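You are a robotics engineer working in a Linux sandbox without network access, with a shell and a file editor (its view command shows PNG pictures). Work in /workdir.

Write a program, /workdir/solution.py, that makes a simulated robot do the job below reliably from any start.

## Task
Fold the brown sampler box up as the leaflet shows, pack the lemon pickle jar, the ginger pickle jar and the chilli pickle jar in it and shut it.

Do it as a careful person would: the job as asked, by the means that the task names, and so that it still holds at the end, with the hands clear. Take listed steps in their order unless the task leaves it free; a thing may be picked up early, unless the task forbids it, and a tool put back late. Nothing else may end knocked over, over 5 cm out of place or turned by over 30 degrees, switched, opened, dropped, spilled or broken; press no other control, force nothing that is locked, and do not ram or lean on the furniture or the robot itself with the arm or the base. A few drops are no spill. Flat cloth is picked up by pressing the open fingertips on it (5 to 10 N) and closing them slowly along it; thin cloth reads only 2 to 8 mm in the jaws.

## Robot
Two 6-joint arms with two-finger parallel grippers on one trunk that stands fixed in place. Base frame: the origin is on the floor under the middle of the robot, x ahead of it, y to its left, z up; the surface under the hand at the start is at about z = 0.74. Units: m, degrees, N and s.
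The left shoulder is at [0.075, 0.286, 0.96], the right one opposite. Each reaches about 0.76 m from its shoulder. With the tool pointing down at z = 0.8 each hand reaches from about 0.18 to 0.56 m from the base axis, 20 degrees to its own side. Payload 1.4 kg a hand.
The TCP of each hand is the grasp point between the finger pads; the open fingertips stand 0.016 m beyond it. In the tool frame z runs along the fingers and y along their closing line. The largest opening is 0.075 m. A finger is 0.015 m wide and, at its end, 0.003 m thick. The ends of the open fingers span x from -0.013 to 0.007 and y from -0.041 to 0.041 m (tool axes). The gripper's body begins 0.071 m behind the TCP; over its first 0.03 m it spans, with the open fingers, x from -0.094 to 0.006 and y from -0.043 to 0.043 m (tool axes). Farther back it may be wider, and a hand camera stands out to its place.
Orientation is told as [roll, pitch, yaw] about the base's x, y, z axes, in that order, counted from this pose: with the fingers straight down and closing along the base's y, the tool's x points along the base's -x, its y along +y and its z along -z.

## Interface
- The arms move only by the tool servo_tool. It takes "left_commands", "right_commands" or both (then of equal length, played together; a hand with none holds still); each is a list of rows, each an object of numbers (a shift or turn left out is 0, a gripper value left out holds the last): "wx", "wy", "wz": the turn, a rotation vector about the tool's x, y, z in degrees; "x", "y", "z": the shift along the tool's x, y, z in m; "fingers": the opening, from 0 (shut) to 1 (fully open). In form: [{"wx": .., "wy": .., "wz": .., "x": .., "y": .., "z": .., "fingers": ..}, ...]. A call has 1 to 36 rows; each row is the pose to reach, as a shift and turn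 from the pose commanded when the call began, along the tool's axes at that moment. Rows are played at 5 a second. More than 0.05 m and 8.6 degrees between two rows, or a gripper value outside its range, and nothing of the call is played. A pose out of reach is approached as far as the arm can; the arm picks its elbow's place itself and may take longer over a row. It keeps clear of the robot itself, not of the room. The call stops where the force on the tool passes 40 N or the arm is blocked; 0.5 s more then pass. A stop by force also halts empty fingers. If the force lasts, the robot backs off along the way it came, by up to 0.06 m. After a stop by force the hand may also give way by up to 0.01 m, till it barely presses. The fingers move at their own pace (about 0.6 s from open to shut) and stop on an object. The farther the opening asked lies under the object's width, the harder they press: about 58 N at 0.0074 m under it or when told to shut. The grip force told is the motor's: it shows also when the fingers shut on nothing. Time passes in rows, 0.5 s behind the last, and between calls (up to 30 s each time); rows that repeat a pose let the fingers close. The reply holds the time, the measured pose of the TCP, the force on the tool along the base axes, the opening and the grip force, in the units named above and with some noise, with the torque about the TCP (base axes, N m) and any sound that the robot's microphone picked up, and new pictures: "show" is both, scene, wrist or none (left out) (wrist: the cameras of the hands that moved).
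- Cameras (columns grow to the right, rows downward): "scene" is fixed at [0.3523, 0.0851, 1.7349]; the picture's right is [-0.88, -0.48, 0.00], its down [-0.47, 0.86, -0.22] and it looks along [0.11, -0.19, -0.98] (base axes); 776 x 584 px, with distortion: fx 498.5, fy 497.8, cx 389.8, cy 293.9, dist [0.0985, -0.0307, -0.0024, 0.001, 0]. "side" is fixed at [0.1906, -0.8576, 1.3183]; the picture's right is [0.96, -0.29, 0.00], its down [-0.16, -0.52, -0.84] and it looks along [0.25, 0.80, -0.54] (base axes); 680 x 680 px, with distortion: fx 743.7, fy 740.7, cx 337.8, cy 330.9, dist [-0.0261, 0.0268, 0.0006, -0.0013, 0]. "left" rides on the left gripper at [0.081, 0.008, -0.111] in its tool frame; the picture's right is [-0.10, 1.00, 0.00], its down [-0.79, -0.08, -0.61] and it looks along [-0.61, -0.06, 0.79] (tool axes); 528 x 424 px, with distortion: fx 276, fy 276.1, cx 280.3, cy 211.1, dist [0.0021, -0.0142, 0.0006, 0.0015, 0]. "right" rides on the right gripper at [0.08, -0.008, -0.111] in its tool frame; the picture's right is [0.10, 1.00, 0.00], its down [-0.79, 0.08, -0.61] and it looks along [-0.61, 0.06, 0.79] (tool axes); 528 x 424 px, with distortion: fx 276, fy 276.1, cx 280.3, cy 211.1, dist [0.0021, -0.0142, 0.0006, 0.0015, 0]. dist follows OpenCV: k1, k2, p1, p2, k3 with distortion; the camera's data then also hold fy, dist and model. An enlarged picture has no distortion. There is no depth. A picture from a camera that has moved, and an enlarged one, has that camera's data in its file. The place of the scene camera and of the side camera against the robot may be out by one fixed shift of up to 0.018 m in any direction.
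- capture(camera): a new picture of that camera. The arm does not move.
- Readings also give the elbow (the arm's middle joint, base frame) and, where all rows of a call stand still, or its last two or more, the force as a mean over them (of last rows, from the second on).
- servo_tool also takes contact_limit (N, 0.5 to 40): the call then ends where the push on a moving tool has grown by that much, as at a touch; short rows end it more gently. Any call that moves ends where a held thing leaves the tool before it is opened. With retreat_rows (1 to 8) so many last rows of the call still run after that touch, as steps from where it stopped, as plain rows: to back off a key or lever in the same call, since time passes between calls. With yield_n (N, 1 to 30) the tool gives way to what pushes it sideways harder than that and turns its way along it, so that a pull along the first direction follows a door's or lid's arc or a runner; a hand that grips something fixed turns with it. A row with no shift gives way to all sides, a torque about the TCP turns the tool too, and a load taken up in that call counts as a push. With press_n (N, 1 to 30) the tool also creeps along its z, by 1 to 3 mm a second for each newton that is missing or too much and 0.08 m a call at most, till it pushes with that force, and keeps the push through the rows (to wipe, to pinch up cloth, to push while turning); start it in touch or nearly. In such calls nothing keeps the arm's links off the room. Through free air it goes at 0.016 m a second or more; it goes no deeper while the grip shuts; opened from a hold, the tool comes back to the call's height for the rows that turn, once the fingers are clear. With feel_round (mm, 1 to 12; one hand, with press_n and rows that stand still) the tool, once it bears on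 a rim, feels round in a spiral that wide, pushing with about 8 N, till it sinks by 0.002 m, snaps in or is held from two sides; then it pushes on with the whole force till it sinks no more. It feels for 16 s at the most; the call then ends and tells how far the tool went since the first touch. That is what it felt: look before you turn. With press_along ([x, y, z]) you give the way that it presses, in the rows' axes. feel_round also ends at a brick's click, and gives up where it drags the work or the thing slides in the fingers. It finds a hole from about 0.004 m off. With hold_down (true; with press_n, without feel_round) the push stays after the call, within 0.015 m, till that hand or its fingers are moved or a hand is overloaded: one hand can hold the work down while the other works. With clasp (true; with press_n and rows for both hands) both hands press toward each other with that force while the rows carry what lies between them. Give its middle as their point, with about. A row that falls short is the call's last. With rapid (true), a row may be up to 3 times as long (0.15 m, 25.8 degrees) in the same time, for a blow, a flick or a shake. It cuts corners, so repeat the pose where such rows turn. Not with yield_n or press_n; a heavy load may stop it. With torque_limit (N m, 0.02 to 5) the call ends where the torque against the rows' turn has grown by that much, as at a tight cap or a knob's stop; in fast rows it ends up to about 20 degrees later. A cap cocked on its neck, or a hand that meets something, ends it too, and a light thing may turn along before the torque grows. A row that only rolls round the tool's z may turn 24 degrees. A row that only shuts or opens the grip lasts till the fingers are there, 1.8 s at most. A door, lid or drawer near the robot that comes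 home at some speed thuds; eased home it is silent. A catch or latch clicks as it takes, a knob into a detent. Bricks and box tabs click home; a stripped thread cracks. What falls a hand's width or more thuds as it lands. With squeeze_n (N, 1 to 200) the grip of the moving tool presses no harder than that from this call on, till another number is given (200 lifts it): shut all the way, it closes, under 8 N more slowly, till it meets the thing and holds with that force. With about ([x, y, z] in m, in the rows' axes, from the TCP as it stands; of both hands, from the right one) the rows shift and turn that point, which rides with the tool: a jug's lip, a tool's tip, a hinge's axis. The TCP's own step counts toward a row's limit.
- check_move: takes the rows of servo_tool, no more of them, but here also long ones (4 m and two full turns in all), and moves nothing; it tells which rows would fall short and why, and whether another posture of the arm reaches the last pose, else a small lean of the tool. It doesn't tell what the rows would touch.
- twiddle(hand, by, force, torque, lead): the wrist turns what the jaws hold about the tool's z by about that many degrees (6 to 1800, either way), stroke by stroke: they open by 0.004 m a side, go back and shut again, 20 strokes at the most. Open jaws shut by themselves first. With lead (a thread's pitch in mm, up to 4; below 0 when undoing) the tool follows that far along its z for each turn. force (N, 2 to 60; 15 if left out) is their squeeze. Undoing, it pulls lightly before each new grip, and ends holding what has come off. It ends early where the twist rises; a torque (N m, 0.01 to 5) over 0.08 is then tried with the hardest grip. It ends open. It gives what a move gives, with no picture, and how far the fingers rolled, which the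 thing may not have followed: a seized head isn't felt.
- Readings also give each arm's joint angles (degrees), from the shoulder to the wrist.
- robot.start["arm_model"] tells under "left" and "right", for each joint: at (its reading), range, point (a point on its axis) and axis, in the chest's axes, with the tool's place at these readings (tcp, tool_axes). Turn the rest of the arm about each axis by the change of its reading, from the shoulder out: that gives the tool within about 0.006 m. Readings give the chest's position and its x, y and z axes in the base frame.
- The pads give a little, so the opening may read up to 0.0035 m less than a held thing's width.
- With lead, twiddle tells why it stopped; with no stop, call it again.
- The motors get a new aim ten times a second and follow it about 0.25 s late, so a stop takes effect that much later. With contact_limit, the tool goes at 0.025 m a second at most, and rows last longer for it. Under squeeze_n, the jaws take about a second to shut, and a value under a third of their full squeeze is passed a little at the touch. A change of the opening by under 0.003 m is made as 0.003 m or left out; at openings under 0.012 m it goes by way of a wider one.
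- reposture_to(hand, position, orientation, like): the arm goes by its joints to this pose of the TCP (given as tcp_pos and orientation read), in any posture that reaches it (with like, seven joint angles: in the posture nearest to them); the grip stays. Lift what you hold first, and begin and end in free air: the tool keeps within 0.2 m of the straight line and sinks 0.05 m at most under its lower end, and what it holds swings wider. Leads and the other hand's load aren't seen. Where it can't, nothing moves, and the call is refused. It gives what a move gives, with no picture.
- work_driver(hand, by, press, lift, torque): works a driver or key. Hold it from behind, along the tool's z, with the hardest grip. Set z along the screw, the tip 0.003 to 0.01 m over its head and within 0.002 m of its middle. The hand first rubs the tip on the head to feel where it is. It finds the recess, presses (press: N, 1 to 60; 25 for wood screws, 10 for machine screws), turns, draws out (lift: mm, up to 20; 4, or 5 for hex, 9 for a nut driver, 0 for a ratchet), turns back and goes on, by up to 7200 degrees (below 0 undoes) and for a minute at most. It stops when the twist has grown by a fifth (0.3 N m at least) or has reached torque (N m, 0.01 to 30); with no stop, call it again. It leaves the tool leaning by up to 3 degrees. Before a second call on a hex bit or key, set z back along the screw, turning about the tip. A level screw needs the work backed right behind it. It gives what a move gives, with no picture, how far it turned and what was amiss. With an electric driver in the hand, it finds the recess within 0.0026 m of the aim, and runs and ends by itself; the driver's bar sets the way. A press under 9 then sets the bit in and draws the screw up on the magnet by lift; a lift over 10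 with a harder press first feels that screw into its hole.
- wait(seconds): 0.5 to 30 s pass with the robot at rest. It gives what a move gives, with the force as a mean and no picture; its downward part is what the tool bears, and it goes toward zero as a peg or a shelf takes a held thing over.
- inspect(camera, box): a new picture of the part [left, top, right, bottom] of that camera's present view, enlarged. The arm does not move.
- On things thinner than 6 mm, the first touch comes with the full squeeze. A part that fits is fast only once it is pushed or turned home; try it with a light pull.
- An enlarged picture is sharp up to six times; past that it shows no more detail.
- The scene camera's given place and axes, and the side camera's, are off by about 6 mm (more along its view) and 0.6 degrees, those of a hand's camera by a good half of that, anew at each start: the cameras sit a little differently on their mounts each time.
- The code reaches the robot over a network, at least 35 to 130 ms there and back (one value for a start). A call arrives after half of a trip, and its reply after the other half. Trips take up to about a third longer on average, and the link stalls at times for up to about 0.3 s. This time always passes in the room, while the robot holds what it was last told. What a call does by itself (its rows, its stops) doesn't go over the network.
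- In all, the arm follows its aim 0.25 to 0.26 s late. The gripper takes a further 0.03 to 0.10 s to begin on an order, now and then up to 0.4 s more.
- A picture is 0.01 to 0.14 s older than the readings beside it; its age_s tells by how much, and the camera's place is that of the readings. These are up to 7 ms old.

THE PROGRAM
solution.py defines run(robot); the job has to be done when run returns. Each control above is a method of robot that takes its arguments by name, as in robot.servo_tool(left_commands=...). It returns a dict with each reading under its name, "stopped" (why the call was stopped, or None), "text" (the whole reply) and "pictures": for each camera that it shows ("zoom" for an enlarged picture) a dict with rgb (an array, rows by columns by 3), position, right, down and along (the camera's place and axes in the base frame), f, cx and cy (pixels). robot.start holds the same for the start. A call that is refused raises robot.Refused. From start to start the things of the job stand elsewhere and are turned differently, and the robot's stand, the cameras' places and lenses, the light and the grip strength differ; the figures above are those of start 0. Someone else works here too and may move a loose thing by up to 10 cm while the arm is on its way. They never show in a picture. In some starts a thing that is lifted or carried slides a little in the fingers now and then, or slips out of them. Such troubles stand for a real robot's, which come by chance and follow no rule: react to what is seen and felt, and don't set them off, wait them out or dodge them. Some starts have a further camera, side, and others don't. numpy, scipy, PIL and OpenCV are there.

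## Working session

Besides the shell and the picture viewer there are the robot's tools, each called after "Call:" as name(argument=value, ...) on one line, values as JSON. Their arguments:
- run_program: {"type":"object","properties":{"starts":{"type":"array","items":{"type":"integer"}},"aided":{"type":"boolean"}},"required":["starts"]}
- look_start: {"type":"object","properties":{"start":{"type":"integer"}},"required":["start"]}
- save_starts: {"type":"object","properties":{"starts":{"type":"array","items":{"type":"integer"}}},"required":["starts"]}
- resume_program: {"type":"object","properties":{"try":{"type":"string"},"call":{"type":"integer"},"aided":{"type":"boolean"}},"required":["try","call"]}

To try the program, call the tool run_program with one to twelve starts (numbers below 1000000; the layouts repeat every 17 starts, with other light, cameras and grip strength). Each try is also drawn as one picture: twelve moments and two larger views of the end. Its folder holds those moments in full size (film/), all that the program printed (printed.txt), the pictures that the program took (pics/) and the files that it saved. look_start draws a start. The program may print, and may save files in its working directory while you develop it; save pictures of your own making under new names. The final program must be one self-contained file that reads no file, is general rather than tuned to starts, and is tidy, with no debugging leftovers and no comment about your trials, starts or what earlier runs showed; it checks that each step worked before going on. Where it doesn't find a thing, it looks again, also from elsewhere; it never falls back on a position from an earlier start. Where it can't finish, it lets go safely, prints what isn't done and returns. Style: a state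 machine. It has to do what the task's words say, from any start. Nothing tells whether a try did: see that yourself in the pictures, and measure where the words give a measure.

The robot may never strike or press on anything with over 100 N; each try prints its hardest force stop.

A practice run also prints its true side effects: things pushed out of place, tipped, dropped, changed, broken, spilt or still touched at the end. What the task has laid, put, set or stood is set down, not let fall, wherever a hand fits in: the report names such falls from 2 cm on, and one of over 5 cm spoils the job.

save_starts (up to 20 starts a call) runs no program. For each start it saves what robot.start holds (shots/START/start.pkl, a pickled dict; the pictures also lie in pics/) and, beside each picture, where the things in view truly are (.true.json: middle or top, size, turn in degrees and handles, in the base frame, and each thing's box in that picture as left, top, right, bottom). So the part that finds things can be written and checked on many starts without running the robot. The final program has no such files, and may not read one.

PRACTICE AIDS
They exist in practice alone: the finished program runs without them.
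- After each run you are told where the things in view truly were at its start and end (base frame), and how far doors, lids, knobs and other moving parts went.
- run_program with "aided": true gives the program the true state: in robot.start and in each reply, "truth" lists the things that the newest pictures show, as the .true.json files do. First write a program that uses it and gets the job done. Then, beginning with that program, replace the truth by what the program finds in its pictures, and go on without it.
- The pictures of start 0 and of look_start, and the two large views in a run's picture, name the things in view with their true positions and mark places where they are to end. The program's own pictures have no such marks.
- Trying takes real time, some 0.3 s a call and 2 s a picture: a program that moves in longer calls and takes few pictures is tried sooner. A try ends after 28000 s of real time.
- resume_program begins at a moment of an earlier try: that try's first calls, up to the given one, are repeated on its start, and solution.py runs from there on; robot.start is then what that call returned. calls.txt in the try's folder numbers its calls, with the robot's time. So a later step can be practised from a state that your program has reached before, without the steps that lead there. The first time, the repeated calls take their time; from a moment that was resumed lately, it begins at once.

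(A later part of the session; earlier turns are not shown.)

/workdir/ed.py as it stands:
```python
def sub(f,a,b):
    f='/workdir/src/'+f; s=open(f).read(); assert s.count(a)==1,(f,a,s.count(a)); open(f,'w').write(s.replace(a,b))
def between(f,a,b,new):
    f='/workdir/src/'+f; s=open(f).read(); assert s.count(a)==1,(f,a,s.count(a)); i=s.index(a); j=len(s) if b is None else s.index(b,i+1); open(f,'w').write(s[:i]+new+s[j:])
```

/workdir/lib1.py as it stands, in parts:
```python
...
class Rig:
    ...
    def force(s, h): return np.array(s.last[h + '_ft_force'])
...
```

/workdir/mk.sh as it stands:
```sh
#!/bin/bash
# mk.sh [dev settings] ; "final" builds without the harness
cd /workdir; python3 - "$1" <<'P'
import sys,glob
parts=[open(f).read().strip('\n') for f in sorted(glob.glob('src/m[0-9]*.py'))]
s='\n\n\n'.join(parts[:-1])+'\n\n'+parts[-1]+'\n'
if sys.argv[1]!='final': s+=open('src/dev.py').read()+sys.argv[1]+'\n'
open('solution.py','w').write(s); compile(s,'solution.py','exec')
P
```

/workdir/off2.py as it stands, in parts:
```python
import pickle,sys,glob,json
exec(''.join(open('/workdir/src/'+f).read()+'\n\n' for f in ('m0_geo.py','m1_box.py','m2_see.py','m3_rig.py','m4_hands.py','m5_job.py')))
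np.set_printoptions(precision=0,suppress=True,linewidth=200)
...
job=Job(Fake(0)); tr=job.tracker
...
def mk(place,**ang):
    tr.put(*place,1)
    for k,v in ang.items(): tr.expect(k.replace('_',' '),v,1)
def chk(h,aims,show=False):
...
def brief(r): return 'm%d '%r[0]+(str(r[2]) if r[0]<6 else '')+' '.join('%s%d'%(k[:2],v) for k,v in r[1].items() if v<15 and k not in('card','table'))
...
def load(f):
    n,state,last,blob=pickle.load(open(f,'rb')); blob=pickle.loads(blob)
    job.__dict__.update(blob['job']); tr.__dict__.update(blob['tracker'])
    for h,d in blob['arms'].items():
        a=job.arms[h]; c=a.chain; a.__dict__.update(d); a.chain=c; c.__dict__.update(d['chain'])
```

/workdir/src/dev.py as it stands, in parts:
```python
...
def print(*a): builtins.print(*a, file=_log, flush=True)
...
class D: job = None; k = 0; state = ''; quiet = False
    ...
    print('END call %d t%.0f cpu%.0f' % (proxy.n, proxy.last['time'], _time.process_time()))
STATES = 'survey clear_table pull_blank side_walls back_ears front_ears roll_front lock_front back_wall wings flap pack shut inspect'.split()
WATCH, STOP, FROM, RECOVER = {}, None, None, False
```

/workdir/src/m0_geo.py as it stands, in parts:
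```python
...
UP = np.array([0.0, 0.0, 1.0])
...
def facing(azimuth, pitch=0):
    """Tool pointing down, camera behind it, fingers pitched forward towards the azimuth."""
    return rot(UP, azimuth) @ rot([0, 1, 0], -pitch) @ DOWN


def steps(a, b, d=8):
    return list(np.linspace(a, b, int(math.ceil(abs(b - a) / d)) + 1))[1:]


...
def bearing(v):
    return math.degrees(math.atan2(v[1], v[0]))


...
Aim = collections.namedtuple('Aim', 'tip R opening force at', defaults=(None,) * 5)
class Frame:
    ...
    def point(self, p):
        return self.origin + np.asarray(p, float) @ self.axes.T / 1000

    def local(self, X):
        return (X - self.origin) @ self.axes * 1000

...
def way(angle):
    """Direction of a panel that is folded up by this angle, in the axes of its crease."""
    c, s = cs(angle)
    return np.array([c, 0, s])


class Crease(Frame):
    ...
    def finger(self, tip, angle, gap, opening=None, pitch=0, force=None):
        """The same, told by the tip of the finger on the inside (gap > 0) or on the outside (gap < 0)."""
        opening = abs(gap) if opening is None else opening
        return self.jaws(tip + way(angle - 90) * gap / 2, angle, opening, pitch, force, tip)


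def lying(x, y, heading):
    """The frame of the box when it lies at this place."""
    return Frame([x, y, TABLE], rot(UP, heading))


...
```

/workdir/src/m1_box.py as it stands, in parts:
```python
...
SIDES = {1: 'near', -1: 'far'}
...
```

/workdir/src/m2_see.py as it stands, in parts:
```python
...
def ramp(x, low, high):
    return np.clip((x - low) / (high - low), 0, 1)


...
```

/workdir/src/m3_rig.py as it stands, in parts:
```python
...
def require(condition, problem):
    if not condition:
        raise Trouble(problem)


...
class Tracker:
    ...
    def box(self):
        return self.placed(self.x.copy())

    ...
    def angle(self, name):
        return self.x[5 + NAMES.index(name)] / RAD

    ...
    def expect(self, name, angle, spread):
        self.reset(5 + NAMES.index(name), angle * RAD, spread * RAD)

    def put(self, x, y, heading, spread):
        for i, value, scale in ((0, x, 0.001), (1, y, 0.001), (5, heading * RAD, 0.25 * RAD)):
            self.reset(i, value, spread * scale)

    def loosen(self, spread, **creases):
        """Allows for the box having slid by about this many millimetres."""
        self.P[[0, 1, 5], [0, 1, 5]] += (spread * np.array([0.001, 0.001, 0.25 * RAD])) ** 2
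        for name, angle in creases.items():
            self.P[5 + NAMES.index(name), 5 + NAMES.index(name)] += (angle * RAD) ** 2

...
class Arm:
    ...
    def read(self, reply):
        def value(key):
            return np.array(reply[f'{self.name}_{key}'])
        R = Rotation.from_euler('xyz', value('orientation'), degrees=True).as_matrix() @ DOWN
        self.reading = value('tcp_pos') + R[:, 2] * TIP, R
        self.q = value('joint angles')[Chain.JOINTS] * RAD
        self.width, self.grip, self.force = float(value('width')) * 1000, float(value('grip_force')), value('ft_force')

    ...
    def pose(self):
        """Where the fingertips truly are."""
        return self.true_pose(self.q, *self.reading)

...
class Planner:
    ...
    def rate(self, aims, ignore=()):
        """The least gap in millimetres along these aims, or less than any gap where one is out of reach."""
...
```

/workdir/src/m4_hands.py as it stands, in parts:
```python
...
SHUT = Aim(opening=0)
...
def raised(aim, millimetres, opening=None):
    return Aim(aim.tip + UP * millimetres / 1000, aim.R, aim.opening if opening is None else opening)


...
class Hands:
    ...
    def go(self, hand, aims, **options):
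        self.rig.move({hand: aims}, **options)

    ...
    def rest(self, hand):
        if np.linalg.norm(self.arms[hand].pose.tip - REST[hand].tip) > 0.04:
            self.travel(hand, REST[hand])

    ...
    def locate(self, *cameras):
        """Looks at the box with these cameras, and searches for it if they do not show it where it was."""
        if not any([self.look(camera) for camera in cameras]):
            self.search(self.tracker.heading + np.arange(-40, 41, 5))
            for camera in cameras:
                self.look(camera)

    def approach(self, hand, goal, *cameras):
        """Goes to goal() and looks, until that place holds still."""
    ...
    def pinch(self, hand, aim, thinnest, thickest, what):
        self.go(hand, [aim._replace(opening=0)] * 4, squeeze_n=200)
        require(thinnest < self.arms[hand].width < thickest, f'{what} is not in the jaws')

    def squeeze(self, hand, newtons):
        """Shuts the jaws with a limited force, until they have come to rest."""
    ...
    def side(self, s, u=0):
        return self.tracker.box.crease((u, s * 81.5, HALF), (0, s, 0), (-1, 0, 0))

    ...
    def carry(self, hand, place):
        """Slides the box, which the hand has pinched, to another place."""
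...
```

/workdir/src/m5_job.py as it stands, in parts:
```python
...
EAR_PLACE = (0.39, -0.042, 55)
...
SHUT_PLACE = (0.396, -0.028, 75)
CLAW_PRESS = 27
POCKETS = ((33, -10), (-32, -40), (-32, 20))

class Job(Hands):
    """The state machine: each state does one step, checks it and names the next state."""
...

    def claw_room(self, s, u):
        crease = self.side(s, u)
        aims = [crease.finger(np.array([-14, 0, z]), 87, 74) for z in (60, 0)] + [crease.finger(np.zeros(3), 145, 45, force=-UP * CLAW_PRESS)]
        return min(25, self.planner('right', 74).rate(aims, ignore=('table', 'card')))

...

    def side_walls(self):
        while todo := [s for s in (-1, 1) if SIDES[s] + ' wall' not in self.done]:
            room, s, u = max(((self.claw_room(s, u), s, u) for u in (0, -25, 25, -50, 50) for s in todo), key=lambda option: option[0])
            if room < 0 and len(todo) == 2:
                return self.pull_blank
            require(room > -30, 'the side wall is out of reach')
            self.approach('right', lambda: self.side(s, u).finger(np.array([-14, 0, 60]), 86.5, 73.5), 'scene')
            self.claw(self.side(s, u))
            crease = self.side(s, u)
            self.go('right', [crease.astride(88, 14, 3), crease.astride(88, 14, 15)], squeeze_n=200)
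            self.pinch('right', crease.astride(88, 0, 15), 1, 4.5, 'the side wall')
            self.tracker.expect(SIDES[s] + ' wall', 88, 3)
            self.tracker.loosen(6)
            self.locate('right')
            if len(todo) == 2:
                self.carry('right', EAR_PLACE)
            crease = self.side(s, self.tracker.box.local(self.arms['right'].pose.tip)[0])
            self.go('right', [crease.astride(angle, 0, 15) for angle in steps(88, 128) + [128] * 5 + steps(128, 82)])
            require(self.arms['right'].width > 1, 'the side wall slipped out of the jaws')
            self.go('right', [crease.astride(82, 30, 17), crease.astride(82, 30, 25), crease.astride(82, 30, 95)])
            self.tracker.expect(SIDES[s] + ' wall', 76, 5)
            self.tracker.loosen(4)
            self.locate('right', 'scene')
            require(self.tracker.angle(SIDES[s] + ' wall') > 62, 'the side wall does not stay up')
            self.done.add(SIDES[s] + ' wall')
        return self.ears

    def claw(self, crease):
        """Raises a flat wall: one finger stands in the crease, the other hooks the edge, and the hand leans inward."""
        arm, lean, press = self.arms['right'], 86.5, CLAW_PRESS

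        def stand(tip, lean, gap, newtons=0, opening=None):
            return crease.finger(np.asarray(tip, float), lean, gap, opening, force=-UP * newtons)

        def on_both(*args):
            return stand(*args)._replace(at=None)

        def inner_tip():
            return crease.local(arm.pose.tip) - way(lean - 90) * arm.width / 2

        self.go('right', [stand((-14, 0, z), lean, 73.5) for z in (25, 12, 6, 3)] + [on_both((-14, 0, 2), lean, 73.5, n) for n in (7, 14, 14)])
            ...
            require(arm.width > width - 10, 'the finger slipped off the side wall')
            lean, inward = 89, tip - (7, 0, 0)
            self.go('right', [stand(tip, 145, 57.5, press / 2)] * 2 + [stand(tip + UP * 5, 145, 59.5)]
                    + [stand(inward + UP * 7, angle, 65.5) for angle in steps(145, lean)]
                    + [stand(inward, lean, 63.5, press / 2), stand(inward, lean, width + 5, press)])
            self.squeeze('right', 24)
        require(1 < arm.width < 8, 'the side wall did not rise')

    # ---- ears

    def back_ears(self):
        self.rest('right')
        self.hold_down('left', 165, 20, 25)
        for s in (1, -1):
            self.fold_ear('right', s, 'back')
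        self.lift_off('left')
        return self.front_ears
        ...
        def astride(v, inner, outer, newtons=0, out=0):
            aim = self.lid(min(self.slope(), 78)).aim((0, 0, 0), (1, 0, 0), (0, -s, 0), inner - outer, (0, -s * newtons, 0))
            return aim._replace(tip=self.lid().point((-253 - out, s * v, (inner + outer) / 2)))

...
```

Call:
run_program(starts=[13,5,9,10], aided=true)

```text
start 13: the program ran to its end; ended at 98 s after 57 calls; force stops 0; side effects: none; picture: runs/076_start13/film.png
truly, at the start (base frame, m): brown sampler box middle [0.503, -0.16, 0.741], turned 155.0 degrees; lemon pickle jar middle [0.582, 0.055, 0.76], turned 112.0 degrees; brown sampler box inside top [0.503, -0.162, 0.743], turned 155.0 degrees; ginger pickle jar middle [0.44, 0.176, 0.76], turned 132.0 degrees; chilli pickle jar middle [0.687, -0.004, 0.76], turned 164.0 degrees; brown sampler box right side middle [0.407, -0.116, 0.741], turned to 0.0 degrees (shut 90.0, open 0.0); brown sampler box right back ear middle [0.361, -0.217, 0.741], turned to 0.0 degrees (shut 90.0, open 0.0); brown sampler box right front ear middle [0.454, -0.014, 0.741], turned to -0.0 degrees (shut 90.0, open 0.0); brown sampler box right lid wing middle [0.324, -0.32, 0.741], turned to 0.0 degrees (shut 90.0, open 0.0); brown sampler box back wall middle [0.457, -0.261, 0.741], turned to -0.0 degrees (shut 90.0, open 0.0); brown sampler box inner wall middle [0.573, -0.009, 0.741], turned to 0.0 degrees (shut 90.0, open 0.0); brown sampler box wall top middle [0.561, -0.034, 0.741], turned to -0.0 degrees (shut 90.0, open 0.0); brown sampler box lid middle [0.413, -0.358, 0.741], turned to 0.0 degrees (shut 90.0, open 0.0); brown sampler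 box front wall middle [0.55, -0.059, 0.741], turned to -0.0 degrees (shut 90.0, open 0.0); brown sampler box left side middle [0.6, -0.205, 0.741], turned to 0.0 degrees (shut 90.0, open 0.0); brown sampler box left back ear middle [0.553, -0.305, 0.741], turned to 0.0 degrees (shut 90.0, open 0.0)
truly, at the end (base frame, m): brown sampler box middle [0.39, -0.11, 0.741], turned 155.0 degrees; lemon pickle jar middle [0.592, 0.102, 0.76], turned 116.0 degrees; brown sampler box inside top [0.39, -0.112, 0.743], turned 155.0 degrees; ginger pickle jar middle [0.501, 0.171, 0.76], turned 134.0 degrees; chilli pickle jar middle [0.687, -0.004, 0.76], turned 164.0 degrees; brown sampler box right side middle [0.296, -0.067, 0.752], turned to 25.1 degrees (shut 90.0, open 0.0); brown sampler box right back ear middle [0.25, -0.168, 0.752], turned to 0.1 degrees (shut 90.0, open 0.0); brown sampler box back wall middle [0.344, -0.211, 0.742], turned to 0.1 degrees (shut 90.0, open 0.0); brown sampler box right front ear middle [0.343, 0.035, 0.752], turned to -0.0 degrees (shut 90.0, open 0.0); brown sampler box front wall middle [0.437, -0.009, 0.742], turned to 0.5 degrees (shut 90.0, open 0.0); brown sampler box wall top middle [0.448, 0.017, 0.742], turned to -0.0 degrees (shut 90.0, open 0.0); brown sampler box left side middle [0.487, -0.154, 0.742], turned to 0.0 degrees (shut 90.0, open 0.0); brown sampler box right lid wing middle [0.211, -0.271, 0.742], turned to 0.0 degrees (shut 90.0, open 0.0); brown sampler box left back ear middle [0.441, -0.255, 0.742], turned to 0.1 degrees (shut 90.0, open 0.0); brown sampler box inner wall middle [0.46, 0.042, 0.742], turned to -0.0 degrees (shut 90.0, open 0.0); brown sampler box lid middle [0.3, -0.308, 0.742], turned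 to -0.1 degrees (shut 90.0, open 0.0)
truly, parts that move: brown sampler box right side turns from 90 (shut) to 0 (open) degrees: 0 at the start, 0 to 30.8 on the way, 25.1 at the end; brown sampler box right back ear turns from 90 (shut) to 0 (open) degrees: 0 at the start, 0 to 0.1 on the way, 0.1 at the end; brown sampler box right front ear turns from 90 (shut) to 0 (open) degrees: -0 at the start, -0 to -0 on the way, -0 at the end; brown sampler box right lid wing turns from 90 (shut) to 0 (open) degrees: 0 at the start, 0 to 0 on the way, 0 at the end; brown sampler box back wall turns from 90 (shut) to 0 (open) degrees: -0 at the start, -0 to 0.2 on the way, 0.1 at the end; brown sampler box inner wall turns from 90 (shut) to 0 (open) degrees: 0 at the start, 0 to 0 on the way, -0 at the end; brown sampler box wall top turns from 90 (shut) to 0 (open) degrees: -0 at the start, -0 to -0 on the way, -0 at the end; brown sampler box lid turns from 90 (shut) to 0 (open) degrees: 0 at the start, -0.2 to 0 on the way, -0.1 at the end

start 5: the program ran to its end; ended at 73 s after 40 calls; force stops 0; side effects: none; picture: runs/076_start5/film.png
truly, at the start (base frame, m): brown sampler box middle [0.308, -0.092, 0.741], turned 136.0 degrees; lemon pickle jar middle [0.474, 0.193, 0.76], turned 18.0 degrees; brown sampler box inside top [0.307, -0.093, 0.743], turned 136.0 degrees; ginger pickle jar middle [0.609, 0.067, 0.76], turned -161.0 degrees; chilli pickle jar middle [0.706, 0.008, 0.76], turned -179.0 degrees; brown sampler box right front ear middle [0.309, 0.063, 0.741], turned to -0.0 degrees (shut 90.0, open 0.0); brown sampler box left side middle [0.385, -0.165, 0.741], turned to 0.0 degrees (shut 90.0, open 0.0); brown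 sampler box back wall middle [0.231, -0.172, 0.741], turned to -0.0 degrees (shut 90.0, open 0.0); brown sampler box left back ear middle [0.308, -0.245, 0.741], turned to 0.0 degrees (shut 90.0, open 0.0); brown sampler box right side middle [0.231, -0.018, 0.741], turned to 0.0 degrees (shut 90.0, open 0.0); brown sampler box inner wall middle [0.423, 0.029, 0.741], turned to 0.0 degrees (shut 90.0, open 0.0); brown sampler box wall top middle [0.404, 0.009, 0.741], turned to -0.0 degrees (shut 90.0, open 0.0); brown sampler box front wall middle [0.385, -0.011, 0.741], turned to -0.0 degrees (shut 90.0, open 0.0); brown sampler box right back ear middle [0.155, -0.099, 0.741], turned to 0.0 degrees (shut 90.0, open 0.0); brown sampler box left front ear middle [0.462, -0.083, 0.741], turned to -0.0 degrees (shut 90.0, open 0.0); brown sampler box lid middle [0.158, -0.249, 0.741], turned to 0.0 degrees (shut 90.0, open 0.0)
truly, at the end (base frame, m): brown sampler box middle [0.387, -0.047, 0.742], turned 145.0 degrees; lemon pickle jar middle [0.474, 0.193, 0.76], turned 18.0 degrees; brown sampler box inside top [0.386, -0.048, 0.743], turned 145.0 degrees; ginger pickle jar middle [0.609, 0.067, 0.76], turned -161.0 degrees; chilli pickle jar middle [0.706, 0.008, 0.76], turned -179.0 degrees; brown sampler box left side middle [0.463, -0.1, 0.763], turned to 61.0 degrees (shut 90.0, open 0.0); brown sampler box left back ear middle [0.4, -0.191, 0.763], turned to 0.1 degrees (shut 90.0, open 0.0); brown sampler box left front ear middle [0.528, -0.008, 0.763], turned to -0.0 degrees (shut 90.0, open 0.0); brown sampler box front wall middle [0.45, 0.044, 0.742], turned to 0.3 degrees (shut 90.0, open 0.0); brown sampler box back wall middle [0.323, -0.138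, 0.742], turned to -0.0 degrees (shut 90.0, open 0.0); brown sampler box wall top middle [0.466, 0.067, 0.742], turned to -0.0 degrees (shut 90.0, open 0.0); brown sampler box inner wall middle [0.482, 0.09, 0.742], turned to -0.0 degrees (shut 90.0, open 0.0); brown sampler box right side middle [0.3, 0.014, 0.742], turned to 1.3 degrees (shut 90.0, open 0.0); brown sampler box left lid wing middle [0.339, -0.282, 0.742], turned to 0.0 degrees (shut 90.0, open 0.0); brown sampler box right back ear middle [0.236, -0.077, 0.742], turned to 0.3 degrees (shut 90.0, open 0.0); brown sampler box right front ear middle [0.364, 0.106, 0.742], turned to 0.5 degrees (shut 90.0, open 0.0)
truly, parts that move: brown sampler box right front ear turns from 90 (shut) to 0 (open) degrees: -0 at the start, -0 to 0.5 on the way, 0.5 at the end; brown sampler box left side turns from 90 (shut) to 0 (open) degrees: 0 at the start, 0 to 84.1 on the way, 61 at the end; brown sampler box back wall turns from 90 (shut) to 0 (open) degrees: -0 at the start, -0 to 0.3 on the way, -0 at the end; brown sampler box left back ear turns from 90 (shut) to 0 (open) degrees: 0 at the start, 0 to 0.2 on the way, 0.1 at the end; brown sampler box right side turns from 90 (shut) to 0 (open) degrees: 0 at the start, 0 to 1.4 on the way, 1.3 at the end; brown sampler box inner wall turns from 90 (shut) to 0 (open) degrees: 0 at the start, 0 to 0 on the way, -0 at the end; brown sampler box wall top turns from 90 (shut) to 0 (open) degrees: -0 at the start, -0 to -0 on the way, -0 at the end; brown sampler box front wall turns from 90 (shut) to 0 (open) degrees: -0 at the start, -0 to 0.9 on the way, 0.3 at the end

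start 9: the program ran to its end; ended at 41 s after 24 calls; force stops 1, the hardest at 40 N; side effects: sampler is still touched; sampler left side is still touched; picture: runs/076_start9/film.png
truly, at the start (base frame, m): brown sampler box middle [0.344, -0.137, 0.741], turned 161.0 degrees; lemon pickle jar middle [0.504, 0.153, 0.76], turned 147.0 degrees; brown sampler box inside top [0.344, -0.138, 0.743], turned 161.0 degrees; ginger pickle jar middle [0.608, -0.008, 0.76], turned 120.0 degrees; chilli pickle jar middle [0.573, 0.207, 0.76], turned 24.0 degrees; brown sampler box right side middle [0.244, -0.102, 0.741], turned to 0.0 degrees (shut 90.0, open 0.0); brown sampler box back wall middle [0.308, -0.242, 0.741], turned to -0.0 degrees (shut 90.0, open 0.0); brown sampler box front wall middle [0.381, -0.032, 0.741], turned to -0.0 degrees (shut 90.0, open 0.0); brown sampler box right back ear middle [0.208, -0.207, 0.741], turned to 0.0 degrees (shut 90.0, open 0.0); brown sampler box right front ear middle [0.281, 0.004, 0.741], turned to -0.0 degrees (shut 90.0, open 0.0); brown sampler box left side middle [0.445, -0.172, 0.741], turned to 0.0 degrees (shut 90.0, open 0.0); brown sampler box wall top middle [0.39, -0.005, 0.741], turned to -0.0 degrees (shut 90.0, open 0.0); brown sampler box inner wall middle [0.399, 0.021, 0.741], turned to 0.0 degrees (shut 90.0, open 0.0); brown sampler box left back ear middle [0.408, -0.276, 0.741], turned to 0.0 degrees (shut 90.0, open 0.0); brown sampler box left front ear middle [0.482, -0.065, 0.741], turned to -0.0 degrees (shut 90.0, open 0.0); brown sampler box lid middle [0.273, -0.342, 0.741], turned to 0.0 degrees (shut 90.0, open 0.0)
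truly, at the end (base frame, m): brown sampler box middle [0.346, -0.137, 0.741], turned 161.0 degrees; lemon pickle jar middle [0.504, 0.153, 0.76], turned 147.0 degrees; brown sampler box inside top [0.345, -0.139, 0.743], turned 161.0 degrees; ginger pickle jar middle [0.608, -0.008, 0.76], turned 120.0 degrees; chilli pickle jar middle [0.573, 0.207, 0.76], turned 24.0 degrees; brown sampler box left side middle [0.446, -0.172, 0.742], turned to 1.2 degrees (shut 90.0, open 0.0); brown sampler box left back ear middle [0.41, -0.276, 0.742], turned to 0.4 degrees (shut 90.0, open 0.0); brown sampler box left front ear middle [0.483, -0.066, 0.742], turned to 0.2 degrees (shut 90.0, open 0.0); brown sampler box front wall middle [0.382, -0.032, 0.742], turned to 0.3 degrees (shut 90.0, open 0.0); brown sampler box back wall middle [0.309, -0.242, 0.741], turned to 0.0 degrees (shut 90.0, open 0.0); brown sampler box wall top middle [0.392, -0.006, 0.742], turned to -0.0 degrees (shut 90.0, open 0.0); brown sampler box inner wall middle [0.401, 0.02, 0.742], turned to -0.0 degrees (shut 90.0, open 0.0); brown sampler box right side middle [0.246, -0.102, 0.742], turned to 0.0 degrees (shut 90.0, open 0.0); brown sampler box left lid wing middle [0.364, -0.377, 0.741], turned to 0.0 degrees (shut 90.0, open 0.0); brown sampler box right back ear middle [0.209, -0.207, 0.742], turned to 0.0 degrees (shut 90.0, open 0.0); brown sampler box right front ear middle [0.283, 0.004, 0.742], turned to 0.1 degrees (shut 90.0, open 0.0)
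truly, parts that move: brown sampler box right side turns from 90 (shut) to 0 (open) degrees: 0 at the start, 0 to 0 on the way, 0 at the end; brown sampler box back wall turns from 90 (shut) to 0 (open) degrees: -0 at the start, -0 to 0.1 on the way, 0 at the end; brown sampler box front wall turns from 90 (shut) to 0 (open) degrees: -0 at the start, -0 to 0.3 on the way, 0.3 at the end; brown sampler box right back ear turns from 90 (shut) to 0 (open) degrees: 0 at the start, 0 to 0 on the way, 0 at the end; brown sampler box right front ear turns from 90 (shut) to 0 (open) degrees: -0 at the start, -0 to 0.1 on the way, 0.1 at the end; brown sampler box left side turns from 90 (shut) to 0 (open) degrees: 0 at the start, 0 to 1.2 on the way, 1.2 at the end; brown sampler box wall top turns from 90 (shut) to 0 (open) degrees: -0 at the start, -0 to -0 on the way, -0 at the end; brown sampler box inner wall turns from 90 (shut) to 0 (open) degrees: 0 at the start, 0 to 0 on the way, -0 at the end

start 10: the program ran to its end; ended at 33 s after 18 calls; force stops 0; side effects: none; picture: runs/076_start10/film.png
truly, at the start (base frame, m): brown sampler box middle [0.443, 0.019, 0.741], turned 140.0 degrees; lemon pickle jar middle [0.639, 0.212, 0.76], turned -66.0 degrees; brown sampler box inside top [0.442, 0.018, 0.743], turned 140.0 degrees; ginger pickle jar middle [0.679, 0.127, 0.76], turned 172.0 degrees; chilli pickle jar middle [0.747, -0.003, 0.76], turned -141.0 degrees; brown sampler box right lid wing middle [0.229, -0.089, 0.741], turned to 0.0 degrees (shut 90.0, open 0.0); brown sampler box right back ear middle [0.291, 0.001, 0.741], turned to 0.0 degrees (shut 90.0, open 0.0); brown sampler box right front ear middle [0.434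, 0.173, 0.741], turned to -0.0 degrees (shut 90.0, open 0.0); brown sampler box right side middle [0.362, 0.087, 0.741], turned to 0.0 degrees (shut 90.0, open 0.0); brown sampler box lid middle [0.305, -0.148, 0.741], turned to 0.0 degrees (shut 90.0, open 0.0); brown sampler box back wall middle [0.372, -0.067, 0.741], turned to -0.0 degrees (shut 90.0, open 0.0); brown sampler box front wall middle [0.514, 0.105, 0.741], turned to -0.0 degrees (shut 90.0, open 0.0); brown sampler box lid flap middle [0.24, -0.226, 0.741], turned to 0.0 degrees (shut 90.0, open 0.0); brown sampler box wall top middle [0.532, 0.126, 0.741], turned to -0.0 degrees (shut 90.0, open 0.0); brown sampler box left lid wing middle [0.377, -0.212, 0.741], turned to 0.0 degrees (shut 90.0, open 0.0); brown sampler box inner wall middle [0.55, 0.147, 0.741], turned to 0.0 degrees (shut 90.0, open 0.0)
truly, at the end (base frame, m): brown sampler box middle [0.443, 0.019, 0.741], turned 140.0 degrees; lemon pickle jar middle [0.639, 0.212, 0.76], turned -66.0 degrees; brown sampler box inside top [0.442, 0.018, 0.743], turned 140.0 degrees; ginger pickle jar middle [0.679, 0.127, 0.76], turned 172.0 degrees; chilli pickle jar middle [0.747, -0.003, 0.76], turned -141.0 degrees; brown sampler box lid flap middle [0.24, -0.226, 0.741], turned to 0.0 degrees (shut 90.0, open 0.0); brown sampler box right front ear middle [0.434, 0.173, 0.741], turned to -0.0 degrees (shut 90.0, open 0.0); brown sampler box right side middle [0.362, 0.087, 0.741], turned to 0.0 degrees (shut 90.0, open 0.0); brown sampler box left lid wing middle [0.377, -0.212, 0.741], turned to 0.0 degrees (shut 90.0, open 0.0); brown sampler box lid middle [0.305, -0.148, 0.741], turned to 0.0 degrees (shut 90.0, open 0.0); brown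 sampler box right back ear middle [0.291, 0.001, 0.741], turned to 0.0 degrees (shut 90.0, open 0.0); brown sampler box front wall middle [0.514, 0.105, 0.741], turned to -0.0 degrees (shut 90.0, open 0.0); brown sampler box wall top middle [0.532, 0.126, 0.741], turned to -0.0 degrees (shut 90.0, open 0.0); leaflet middle [0.608, -0.298, 0.873], turned -152.0 degrees; brown sampler box inner wall middle [0.55, 0.147, 0.741], turned to 0.0 degrees (shut 90.0, open 0.0); brown sampler box right lid wing middle [0.229, -0.089, 0.741], turned to 0.0 degrees (shut 90.0, open 0.0)
truly, parts that move: brown sampler box right lid wing turns from 90 (shut) to 0 (open) degrees: 0 at the start, 0 to 0 on the way, 0 at the end; brown sampler box right back ear turns from 90 (shut) to 0 (open) degrees: 0 at the start, 0 to 0 on the way, 0 at the end; brown sampler box right front ear turns from 90 (shut) to 0 (open) degrees: -0 at the start, -0 to -0 on the way, -0 at the end; brown sampler box right side turns from 90 (shut) to 0 (open) degrees: 0 at the start, 0 to 0 on the way, 0 at the end; brown sampler box lid turns from 90 (shut) to 0 (open) degrees: 0 at the start, 0 to 0 on the way, 0 at the end; brown sampler box back wall turns from 90 (shut) to 0 (open) degrees: -0 at the start, -0 to -0 on the way, -0 at the end; brown sampler box front wall turns from 90 (shut) to 0 (open) degrees: -0 at the start, -0 to -0 on the way, -0 at the end; brown sampler box lid flap turns from 90 (shut) to 0 (open) degrees: 0 at the start, 0 to 0 on the way, 0 at the end
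```

```bash
cd /workdir; for d in runs/076*; do echo "=== $d"; cat $d/log.txt | cut -c1-200 | grep -v "survey"; done
```

```text
=== runs/076_start10
== clear_table call 14 t32 cpu5
== side_walls call 15 t32 cpu5
== pull_blank call 15 t32 cpu5
TROUBLE a pose is out of reach [('pull_blank', 1286), ('approach', 1030), ('travel', 991)]
  a6 
  a7 
  a8 
END call 18 t32 cpu6
=== runs/076_start13
== clear_table call 14 t29 cpu5
== side_walls call 35 t64 cpu9
== pull_blank call 35 t64 cpu9
  a13 S approach<pull_blank:1286 s0.82 z2
  a14 R approach<pull_blank:1286 s0.94 z5
    pull_blank:1287 r tip[ -73. -149.    2.] F[ 3. -2.  8.] w74.9 g0 a15
    pull_blank:1289 r tip[-73. -11.  68.] F[-4.  5. -1.] w75.0 g0 a16 box(394 -111 66 t0) err(112 -43 -1.2)
  a17 S pull_blank:1291 s0.84 z2 err(3 7 -0.9)
  a18 R pull_blank:1291 s0.88 z2
== clear_table call 44 t77 cpu10
== side_walls call 45 t77 cpu11
  a20 S approach<side_walls:1300 s0.86 z1
  a21 R approach<side_walls:1300 s0.71 z1
    claw:1334 r tip[-26. 106.   4.] F[ 1. -3. 23.] w74.7 g0 
    claw:1336 r tip[-26. 108.   3.] F[ 2.  1. 25.] w54.9 g9 
    squeeze<claw:1337 r tip[-26. 108.   3.] F[ 1.  4. 24.] w52.1 g21 
    squeeze<claw:1337 r tip[-26. 108.   3.] F[ 1.  5. 24.] w52.1 g20 
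    claw:1342 r tip[-26. 106.  15.] F[-1.  4. 24.] w45.6 g21 
   ! claw:1343 stopped in row 8 (right hand): the arm was blocked
    claw:1343 r tip[-29. 104.  31.] F[-1.  1. -0.] w37.2 g0 
TROUBLE stopped in row 8 (right hand): the arm was blocked; the commanded pose is now the measured one [('side_walls', 1301), ('claw', 1343), ('go', 982)]
  a22  Nwa=25-25 box(390 -110 65 t0) err(7 5 0.2)
  a23 
  a24 
END call 57 t98 cpu12
=== runs/076_start5
== clear_table call 14 t30 cpu5
== side_walls call 15 t30 cpu5
  a6 S approach<side_walls:1300 s0.83 z1
  a7 R approach<side_walls:1300 s0.78 z5
    claw:1334 r tip[  -0. -104.    2.] F[ 3.  3. 20.] w74.7 g0 
    claw:1336 r tip[   1. -105.    1.] F[-0.  1. 25.] w55.1 g9 
    squeeze<claw:1337 r tip[  -0. -105.    0.] F[ 1. -4. 25.] w51.1 g20 
    squeeze<claw:1337 r tip[   0. -105.    0.] F[ 0. -3. 25.] w50.7 g21 
    claw:1342 r tip[  -1. -102.   13.] F[-0. -1. 28.] w45.5 g22 
    claw:1343 r tip[  3. -93.  21.] F[-2. -2. 28.] w44.8 g21 
    claw:1346 r tip[  -1. -102.    1.] F[ 1. -2. 28.] w57.3 g0 
    squeeze<claw:1349 r tip[ -2. -85.   1.] F[ 3.  5. 29.] w2.6 g28 
    squeeze<claw:1349 r tip[ -2. -85.   1.] F[ 2.  4. 28.] w2.6 g28 
    side_walls:1303 r tip[  0. -81.  15.] F[ 4. -2. -2.] w14.1 g2 
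    pinch<side_walls:1304 r tip[ -1. -80.  14.] F[ 1. -0. -1.] w2.2 g56 
  a8 R side_walls:1307 s0.67 z1 Fwa=84+7 box(306 -92 46 t3) err(-1 8 0.7)
    carry<side_walls:1309 r tip[ 100. -113.   14.] F[-5.  1.  1.] w2.2 g56 
  a9 S carry<side_walls:1309 s0.77 z20 box(389 -49 54 t3)
  a10 R carry<side_walls:1309 s0.68 z2
    side_walls:1311 r tip[  1. -83.  16.] F[-6.  3.  1.] w2.2 g56 
    side_walls:1313 r tip[ -0. -95.  95.] F[-7.  4. -1.] w30.0 g0 
  a11 R side_walls:1316 s0.93 z13 Fwa=61-3 box(387 -47 55 t0) err(-0 4 -0.1)
  a12 S side_walls:1316 s0.89 z7 err(-1 7 0.0)
TROUBLE the side wall does not stay up [('side_walls', 1317)]
  a13 
  a14 
  a15 
END call 40 t72 cpu8
=== runs/076_start9
== clear_table call 14 t31 cpu5
== side_walls call 15 t31 cpu5
  a6 S approach<side_walls:1300 s0.75 z2
  a7 R approach<side_walls:1300 s0.78 z3
    claw:1334 r tip[   0. -103.    3.] F[-2.  4. 17.] w74.5 g0 
    claw:1336 r tip[   2. -106.    1.] F[ 1. -1. 23.] w55.1 g8 
   ! squeeze<claw:1337 stopped in row 1 (right hand): the force on the tool passed its limit at 40 N
    squeeze<claw:1337 r tip[   0. -108.    4.] F[-3.  3.  6.] w56.2 g0 
TROUBLE stopped in row 1 (right hand): the force on the tool passed its limit at 40 N (the readings are from after the stop); the commanded pose is now the measured one [('side_walls', 1301), ('claw',
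  a8  box(347 -137 71 t0) err(-7 -0 -0.7)
  a9 
  a10 
END call 24 t41 cpu6
```

```bash
cd /workdir && grep -n "bend(g" e*.py | head -5 | cut -c1-200; cat > x1.py <<'P'
def exp(self):
    arm=self.arms['right']; D.state='x'; lean=86.5
    def show(t): print('   ',t,'tip',np.round(crease.local(arm.pose.tip),1).tolist(),'F',arm.force@crease.axes,'w%.1f g%.0f'%(arm.width,arm.grip),'lean%.1f'%(math.degrees(math.atan2(*(-arm.pose.R[:,2]@crease.axes)[[2,0]]))))
    for s,u,low,P,S in ((-1,0,27,27,24),(-1,-25,12,24,20),(1,-25,12,24,20),(-1,25,12,27,24),(1,25,12,27,24),(1,0,27,27,24)):
        self.approach('right', lambda: self.side(s, u).finger(np.array([-14, 0, 60]), 86.5, 73.5))
        crease=self.side(s,u); print(s,u,low,P,S)
        def stand(tip, lean, gap, newtons=0, opening=None): return crease.finger(np.asarray(tip, float), lean, gap, opening, force=-UP * newtons)
        def on_both(*args): return stand(*args)._replace(at=None)
        def inner_tip(): return crease.local(arm.pose.tip) - way(lean - 90) * arm.width / 2
        try:
            self.go('right', [stand((-14, 0, z), lean, 73.5) for z in (25, 12, 6, 3)] + [on_both((-14, 0, 2), lean, 73.5, n) for n in (5, 10, 10)]); show('land')
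            level = inner_tip()[2]
            if low>20: self.go('right', [on_both((-14, 0, level), lean, 73.5, 20), on_both((-12, 0, level), lean, 61.5, 22), on_both((-5, 0, level), lean, 53.5, P)]); show('close')
            else:
                self.go('right', [on_both((-10, 0, level), lean, 61.5, low)]+[on_both((-3, 0, level), lean, 49.5, low)]*2); show('close')
                self.go('right', [on_both((-3, 0, level), lean, 49.5, P)]*2); show('press')
            for k in range(3): self.go('right',[SHUT],squeeze_n=S); show('sq')
        except Trouble as t: show('STOP')
        self.go('right',[arm.pose._replace(opening=64)]*2+[raised(arm.pose,60,64)],squeeze_n=200)
Job.exp=exp; FROM='exp'
P
./mk.sh "$(cat x1.py)"
```

```text
e9.py:7:    if claw(g,h,H,49.5,look=True): bend(g,h,H,88,138,90,30,pitch=10)
```

Call:
resume_program(try="076_start9", call=15, aided=true)

```text
start 9: the program ran to its end; ended at 120 s after 52 calls; force stops 0; side effects: none; picture: runs/077_start9/film.png
truly, at the start (base frame, m): brown sampler box middle [0.344, -0.137, 0.741], turned 161.0 degrees; lemon pickle jar middle [0.504, 0.153, 0.76], turned 147.0 degrees; brown sampler box inside top [0.344, -0.138, 0.743], turned 161.0 degrees; ginger pickle jar middle [0.608, -0.008, 0.76], turned 120.0 degrees; chilli pickle jar middle [0.573, 0.207, 0.76], turned 24.0 degrees; brown sampler box right side middle [0.244, -0.102, 0.741], turned to 0.0 degrees (shut 90.0, open 0.0); brown sampler box back wall middle [0.308, -0.242, 0.741], turned to -0.0 degrees (shut 90.0, open 0.0); brown sampler box front wall middle [0.381, -0.032, 0.741], turned to -0.0 degrees (shut 90.0, open 0.0); brown sampler box right back ear middle [0.208, -0.207, 0.741],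 turned to 0.0 degrees (shut 90.0, open 0.0); brown sampler box right front ear middle [0.281, 0.004, 0.741], turned to -0.0 degrees (shut 90.0, open 0.0); brown sampler box left side middle [0.445, -0.172, 0.741], turned to 0.0 degrees (shut 90.0, open 0.0); brown sampler box wall top middle [0.39, -0.005, 0.741], turned to -0.0 degrees (shut 90.0, open 0.0); brown sampler box inner wall middle [0.399, 0.021, 0.741], turned to 0.0 degrees (shut 90.0, open 0.0); brown sampler box left back ear middle [0.408, -0.276, 0.741], turned to 0.0 degrees (shut 90.0, open 0.0); brown sampler box left front ear middle [0.482, -0.065, 0.741], turned to -0.0 degrees (shut 90.0, open 0.0); brown sampler box lid middle [0.273, -0.342, 0.741], turned to 0.0 degrees (shut 90.0, open 0.0)
truly, at the end (base frame, m): brown sampler box middle [0.342, -0.137, 0.741], turned 161.0 degrees; lemon pickle jar middle [0.504, 0.153, 0.76], turned 147.0 degrees; brown sampler box inside top [0.342, -0.139, 0.743], turned 161.0 degrees; ginger pickle jar middle [0.608, -0.008, 0.76], turned 120.0 degrees; chilli pickle jar middle [0.573, 0.207, 0.76], turned 24.0 degrees; brown sampler box right side middle [0.242, -0.103, 0.742], turned to 0.2 degrees (shut 90.0, open 0.0); brown sampler box right front ear middle [0.279, 0.004, 0.742], turned to 1.0 degrees (shut 90.0, open 0.0); brown sampler box right back ear middle [0.206, -0.207, 0.742], turned to 0.5 degrees (shut 90.0, open 0.0); brown sampler box front wall middle [0.379, -0.032, 0.742], turned to 0.5 degrees (shut 90.0, open 0.0); brown sampler box back wall middle [0.306, -0.242, 0.741], turned to 0.0 degrees (shut 90.0, open 0.0); brown sampler box wall top middle [0.388, -0.006, 0.742], turned to -0.0 degrees (shut 90.0, open 0.0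); brown sampler box inner wall middle [0.397, 0.02, 0.742], turned to -0.1 degrees (shut 90.0, open 0.0); brown sampler box left side middle [0.443, -0.172, 0.742], turned to 0.1 degrees (shut 90.0, open 0.0); brown sampler box right lid wing middle [0.179, -0.314, 0.742], turned to 0.0 degrees (shut 90.0, open 0.0); brown sampler box left front ear middle [0.479, -0.066, 0.742], turned to 0.4 degrees (shut 90.0, open 0.0); brown sampler box left back ear middle [0.406, -0.276, 0.742], turned to 0.5 degrees (shut 90.0, open 0.0)
truly, parts that move: brown sampler box right side turns from 90 (shut) to 0 (open) degrees: 0 at the start, 0 to 1.3 on the way, 0.2 at the end; brown sampler box back wall turns from 90 (shut) to 0 (open) degrees: -0 at the start, -0 to 0.2 on the way, 0 at the end; brown sampler box front wall turns from 90 (shut) to 0 (open) degrees: -0 at the start, -0 to 0.7 on the way, 0.5 at the end; brown sampler box right back ear turns from 90 (shut) to 0 (open) degrees: 0 at the start, 0 to 0.5 on the way, 0.5 at the end; brown sampler box right front ear turns from 90 (shut) to 0 (open) degrees: -0 at the start, -0 to 1.1 on the way, 1 at the end; brown sampler box left side turns from 90 (shut) to 0 (open) degrees: 0 at the start, 0 to 1.6 on the way, 0.1 at the end; brown sampler box wall top turns from 90 (shut) to 0 (open) degrees: -0 at the start, -0 to -0 on the way, -0 at the end; brown sampler box inner wall turns from 90 (shut) to 0 (open) degrees: 0 at the start, -0.1 to 0 on the way, -0.1 at the end
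```

```bash
cd /workdir; cat $(ls -d runs/* | tail -1)/log.txt | cut -c1-200
```

```text
resumed 0.0007 /workdir/runs/076_start9/snap015.pkl
  a0 R approach<exp:1808 s0.77 z3 box(344 -137 71 t0) err(-3 -1 -0.7)
-1 0 27 27 24
    land tip [21.9, -0.5, 1.6] F [-0. -2. 13.] w74.9 g0 lean86.7
    close tip [22.2, -2.7, -0.3] F [-1.  1. 22.] w55.9 g12 lean86.9
    sq tip [25.8, -3.5, -0.4] F [ 2.  2. 22.] w45.6 g24 lean87.3
    sq tip [25.8, -3.5, -0.4] F [ 2.  2. 21.] w45.6 g24 lean87.3
    sq tip [25.8, -3.5, -0.4] F [ 2.  2. 22.] w45.6 g24 lean87.3
-1 -25 12 24 20
    land tip [23.3, -0.8, 1.1] F [ 0. -1. 12.] w73.3 g0 lean86.9
    close tip [24.9, -1.9, 1.0] F [-1.  1. 11.] w50.5 g6 lean87.1
    press tip [23.4, -3.2, -0.8] F [ 2. -1. 21.] w50.5 g6 lean86.9
    sq tip [23.8, -3.5, -0.7] F [ 0. -1. 21.] w49.4 g18 lean86.9
    sq tip [23.8, -3.5, -0.7] F [ 1.  0. 20.] w49.4 g18 lean86.9
    sq tip [23.8, -3.5, -0.7] F [ 2.  0. 22.] w49.4 g17 lean86.9
  a2 R approach<exp:1808 s0.75 z2 box(347 -137 71 t0)
1 -25 12 24 20
    land tip [25.3, 0.1, 1.4] F [-1. -3. 23.] w73.0 g0 lean87.4
    close tip [25.8, -0.3, 1.4] F [ 3. -3. 16.] w51.7 g12 lean87.7
    press tip [26.4, -0.5, 1.2] F [ 3. -0. 22.] w51.7 g11 lean87.8
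    sq tip [26.3, -0.4, 1.2] F [ 4. -1. 23.] w51.7 g18 lean87.8
    sq tip [26.3, -0.4, 1.2] F [ 4. -2. 23.] w51.7 g19 lean87.8
    sq tip [26.3, -0.4, 1.2] F [ 4. -2. 23.] w51.7 g19 lean87.8
-1 25 12 27 24
    land tip [23.3, -0.0, 1.3] F [-1. -2. 13.] w73.3 g0 lean86.5
    close tip [24.3, -1.5, 1.5] F [ 3. -3. 10.] w50.2 g5 lean86.8
    press tip [23.7, -1.7, -0.6] F [ 1. -2. 23.] w50.2 g5 lean86.7
    sq tip [24.6, -2.7, -0.3] F [ 1.  1. 23.] w44.1 g20 lean86.7
    sq tip [24.5, -2.8, -0.1] F [ 3.  0. 23.] w44.1 g25 lean86.8
    sq tip [24.5, -2.8, -0.1] F [ 3. -1. 23.] w44.1 g24 lean86.8
  a4 R approach<exp:1808 s0.78 z2 box(343 -137 71 t0)
1 25 12 27 24
    land tip [23.1, -0.7, 1.8] F [-4. -3. 18.] w73.7 g0 lean87.1
    close tip [24.4, -0.4, 1.2] F [ 1.  1. 11.] w50.9 g6 lean87.4
    press tip [25.9, -0.4, 0.5] F [ 0. -1. 24.] w50.9 g6 lean87.5
    sq tip [26.6, 0.1, 0.4] F [ 4.  1. 24.] w45.6 g24 lean87.6
    sq tip [26.6, 0.1, 0.4] F [ 5.  1. 24.] w45.6 g24 lean87.5
    sq tip [26.6, 0.1, 0.4] F [ 4. -0. 24.] w45.6 g25 lean87.5
1 0 27 27 24
    land tip [24.5, -0.8, 1.7] F [-1. -1. 19.] w73.3 g0 lean87.2
    close tip [25.9, -0.7, 0.8] F [ 2.  1. 19.] w55.5 g8 lean87.7
    sq tip [29.2, -0.6, 1.0] F [ 6.  1. 24.] w45.6 g24 lean88.4
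    sq tip [29.2, -0.6, 1.0] F [ 5.  0. 23.] w45.6 g24 lean88.4
    sq tip [29.2, -0.6, 1.0] F [ 4.  0. 24.] w45.6 g24 lean88.4
END call 67 t120 cpu2
```

```bash
cd /workdir && python3 - <<'P'
exec(open('ed.py').read())
between('m5_job.py','    def claw_room(self, s, u):','    # ---- ears','''    def side_walls(self):
        """Chooses a wall that is still to be raised, and the place on it where the right hand has most room."""
        todo = [s for s in (-1, 1) if SIDES[s] + ' wall' not in self.done]
        if not todo:
            return self.back_ears
        planner, options = self.planner('right', 74), []
        for top, u, s in itertools.product((145, 135), (0, -25, 25, -50, 50), todo):
            crease = self.side(s, u)
            aims = [crease.finger(np.array([-14, 0, z]), 87, 74) for z in (60, 0)] + [self.clawing(crease, np.zeros(3), top + 3, 45)]
            room = min(25, planner.rate(aims, ignore=('table', 'card')))
            options.append((room - (145 - top) + self.tracker.angle(SIDES[s] + ' wall'), s, u, top))
        room, *self.hook = max(options, key=lambda option: option[0])
        if room < 0 and len(todo) == 2:
            return self.pull_blank
        require(room > -30, 'the side wall is out of reach')
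        return self.claw_wall

    def pull_blank(self):
        """Draws the flat blank closer, with both fingertips on the table behind its far edge or its front edge."""
        def behind(pitch, gap, z, newtons=0):
            tip = self.tracker.box.point(np.add(edge, np.multiply(outward, gap)) + UP * z)
            return Aim(tip, facing(bearing(self.tracker.box.axes @ outward), pitch), 75, -UP * newtons)

        offset = self.tracker.box.local(lying(*EAR_PLACE).origin)
        edge, outward = min((((-72, -131, 0), (0, -1, 0)), ((192.6, 0, 0), (1, 0, 0))), key=lambda option: offset @ option[1])
        stroke = np.clip(-offset @ outward, 30, 130)
        ways = [(hand, pitch) for pitch in (10, 20, 30, 40) for hand in ('right', 'left') if self.planner(hand, 75).rate(
            [behind(pitch, 24, 60), behind(pitch, 24, 0), behind(pitch, -stroke, 0)], ignore=('table', 'card', 'leaflet', 'arm')) > 3]
        require(ways, 'the blank is out of reach')
        hand, pitch = ways[0]
        self.approach(hand, lambda: behind(pitch, 18, 60), 'scene')
        self.go(hand, [behind(pitch, 18, z) for z in (25, 12, 6, 2)] + [behind(pitch, 18, 1, 4)] * 2)
        level = self.tracker.box.local(self.arms[hand].pose.tip)[2]
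        self.go(hand, [behind(pitch, gap, level, 3) for gap in steps(18, 6 - stroke, 6)] + [behind(pitch, 10 - stroke, z) for z in (level, 15, 70)])
        self.tracker.put(*self.tracker.box.point(np.multiply(outward, -stroke))[:2], self.tracker.heading, 12)
        self.locate('scene', hand)
        self.rest(hand)
        return self.clear_table

    @staticmethod
    def clawing(crease, tip, lean, gap):
        """The jaws shut on a wall's width, the inner finger pressed into the crease; less so, once the wall has risen."""
        k = ramp(lean, 105, 140)
        return crease.finger(tip, lean, gap, 0, force=-way(90 + 14 * k) * (27 - 5 * k))

    def claw_wall(self):
        """One finger stands in the crease, the other hooks the wall's edge, and the hand leans inward. The wall
        keeps half of that bend; once it stands steeply enough, the closing jaws turn it upright between them."""
        def stand(x, z, gap, newtons=0, lean=86.5):
            return crease.finger(np.array([x, 0, z]), lean, gap, force=-UP * newtons)._replace(at=None)

        def inner_tip():
            return crease.local(arm.pose.tip) - way(86.5 - 90) * arm.width / 2

        (s, u, top), arm = self.hook, self.arms['right']
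        wall = SIDES[s] + ' wall'
        if self.tracker.angle(wall) < 5:
            self.approach('right', lambda: self.side(s, u).finger(np.array([-14, 0, 60]), 86.5, 73.5), 'scene')
        else:
            self.approach('right', lambda: self.side(s, u).finger(np.array([-14, 0, 40]), 86.5, 73.5))
        crease = self.side(s, u)
        self.go('right', [stand(-14, z, 73.5) for z in (25, 12, 6, 3)] + [stand(-14, 2, 73.5, n) for n in (5, 10, 10)])
        level = inner_tip()[2]
        self.go('right', [stand(-10, level, 61.5, 12)] + [stand(-3, level, 49.5, n) for n in (12, 12, 27, 27)])
        self.tracker.loosen(2, **{wall: 15})
        self.squeeze('right', 24)
        if arm.width < 8:
            return self.bend_wall
        width, tip = arm.width, inner_tip()
        self.go('right', [self.clawing(crease, tip, lean, width) for lean in [88.5] + steps(88.5, top, 6) + [top] * 2])
        held = arm.width > width - 12
        self.go('right', [crease.finger(tip, top, 57.5, force=-UP * 10)] * 2 + [crease.finger(tip + UP * 5, top, 59.5)]
                + [crease.finger(tip + (-9, 0, 8), lean, 68) for lean in steps(top, 86.5)] + [stand(-14, 40, 73.5)], squeeze_n=200)
        self.tracker.expect(wall, self.tracker.angle(wall) / 2 + 26 * held, 12)
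        return self.claw_wall

    def bend_wall(self):
        """Pinches the upright wall and bends it far enough inward that it stays up."""
        s, u, _ = self.hook
        wall, crease = SIDES[s] + ' wall', self.side(s, u)
        self.go('right', [crease.astride(88, 14, 3), crease.astride(88, 14, 15)], squeeze_n=200)
        self.pinch('right', crease.astride(88, 0, 15), 1, 4.5, f'the {wall}')
        self.tracker.expect(wall, 86, 3)
        self.tracker.loosen(4)
        self.locate('right')
        self.carry('right', EAR_PLACE)
        crease = self.side(s, self.tracker.box.local(self.arms['right'].pose.tip)[0])
        self.go('right', [crease.astride(angle, 0, 15) for angle in steps(88, 138) + [138] * 6])
        require(self.arms['right'].width > 1, f'the {wall} slipped out of the jaws')
        self.go('right', [crease.astride(angle, 0, 15) for angle in steps(138, 82)] + [crease.astride(82, 30, r) for r in (17, 25, 95)])
        self.tracker.expect(wall, 72, 7)
        self.tracker.loosen(4)
        self.locate('right', 'scene')
        require(self.tracker.angle(wall) > 62, f'the {wall} does not stay up')
        self.done.add(wall)
        return self.side_walls

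''')
sub('m5_job.py','CLAW_PRESS = 27\n','')
sub('dev.py',"pull_blank side_walls","pull_blank side_walls claw_wall bend_wall")
P
cat > t22.py <<'P'
exec(open('/workdir/off2.py').read())
LAY=pickle.load(open('lay.pkl','rb')); out=''
for i in range(17):
    mk(LAY[i]['box']); out+=' | %d %s %s'%(i,job.side_walls().__name__[:4],job.hook)
print(out)
for d in ('far wall','near wall'):
    mk(EAR_PLACE); job.done={d}; print(job.side_walls().__name__,job.hook)
    for s in (1,-1): print(brief(chk('right',[job.side(s,u).astride(138,0,15) for u in (-50,0,25)])))
P
python3 t22.py; ./mk.sh "WATCH={'claw_wall':'','bend_wall':'hand','back_ears':'hand','front_ears':'hand'}"
```

```text
 | 0 claw [-1, 0, 145] | 1 claw [1, 0, 145] | 2 claw [-1, 0, 145] | 3 claw [1, -50, 135] | 4 claw [1, 25, 145] | 5 claw [-1, 0, 145] | 6 claw [1, 50, 145] | 7 claw [1, 0, 145] | 8 claw [-1, 0, 145] | 9 claw [1, 0, 145] | 10 claw [-1, -50, 145] | 11 claw [1, -25, 145] | 12 claw [-1, 0, 145] | 13 pull [-1, 0, 145] | 14 claw [1, 0, 145] | 15 claw [1, 25, 145] | 16 claw [-1, 0, 145]
claw_wall [1, -25, 145]
m-3 [ 33.  86.  25.  91.  46. -31.]
m40 
claw_wall [-1, 0, 145]
m-3 [ 33.  86.  25.  91.  46. -31.]
m40 
```

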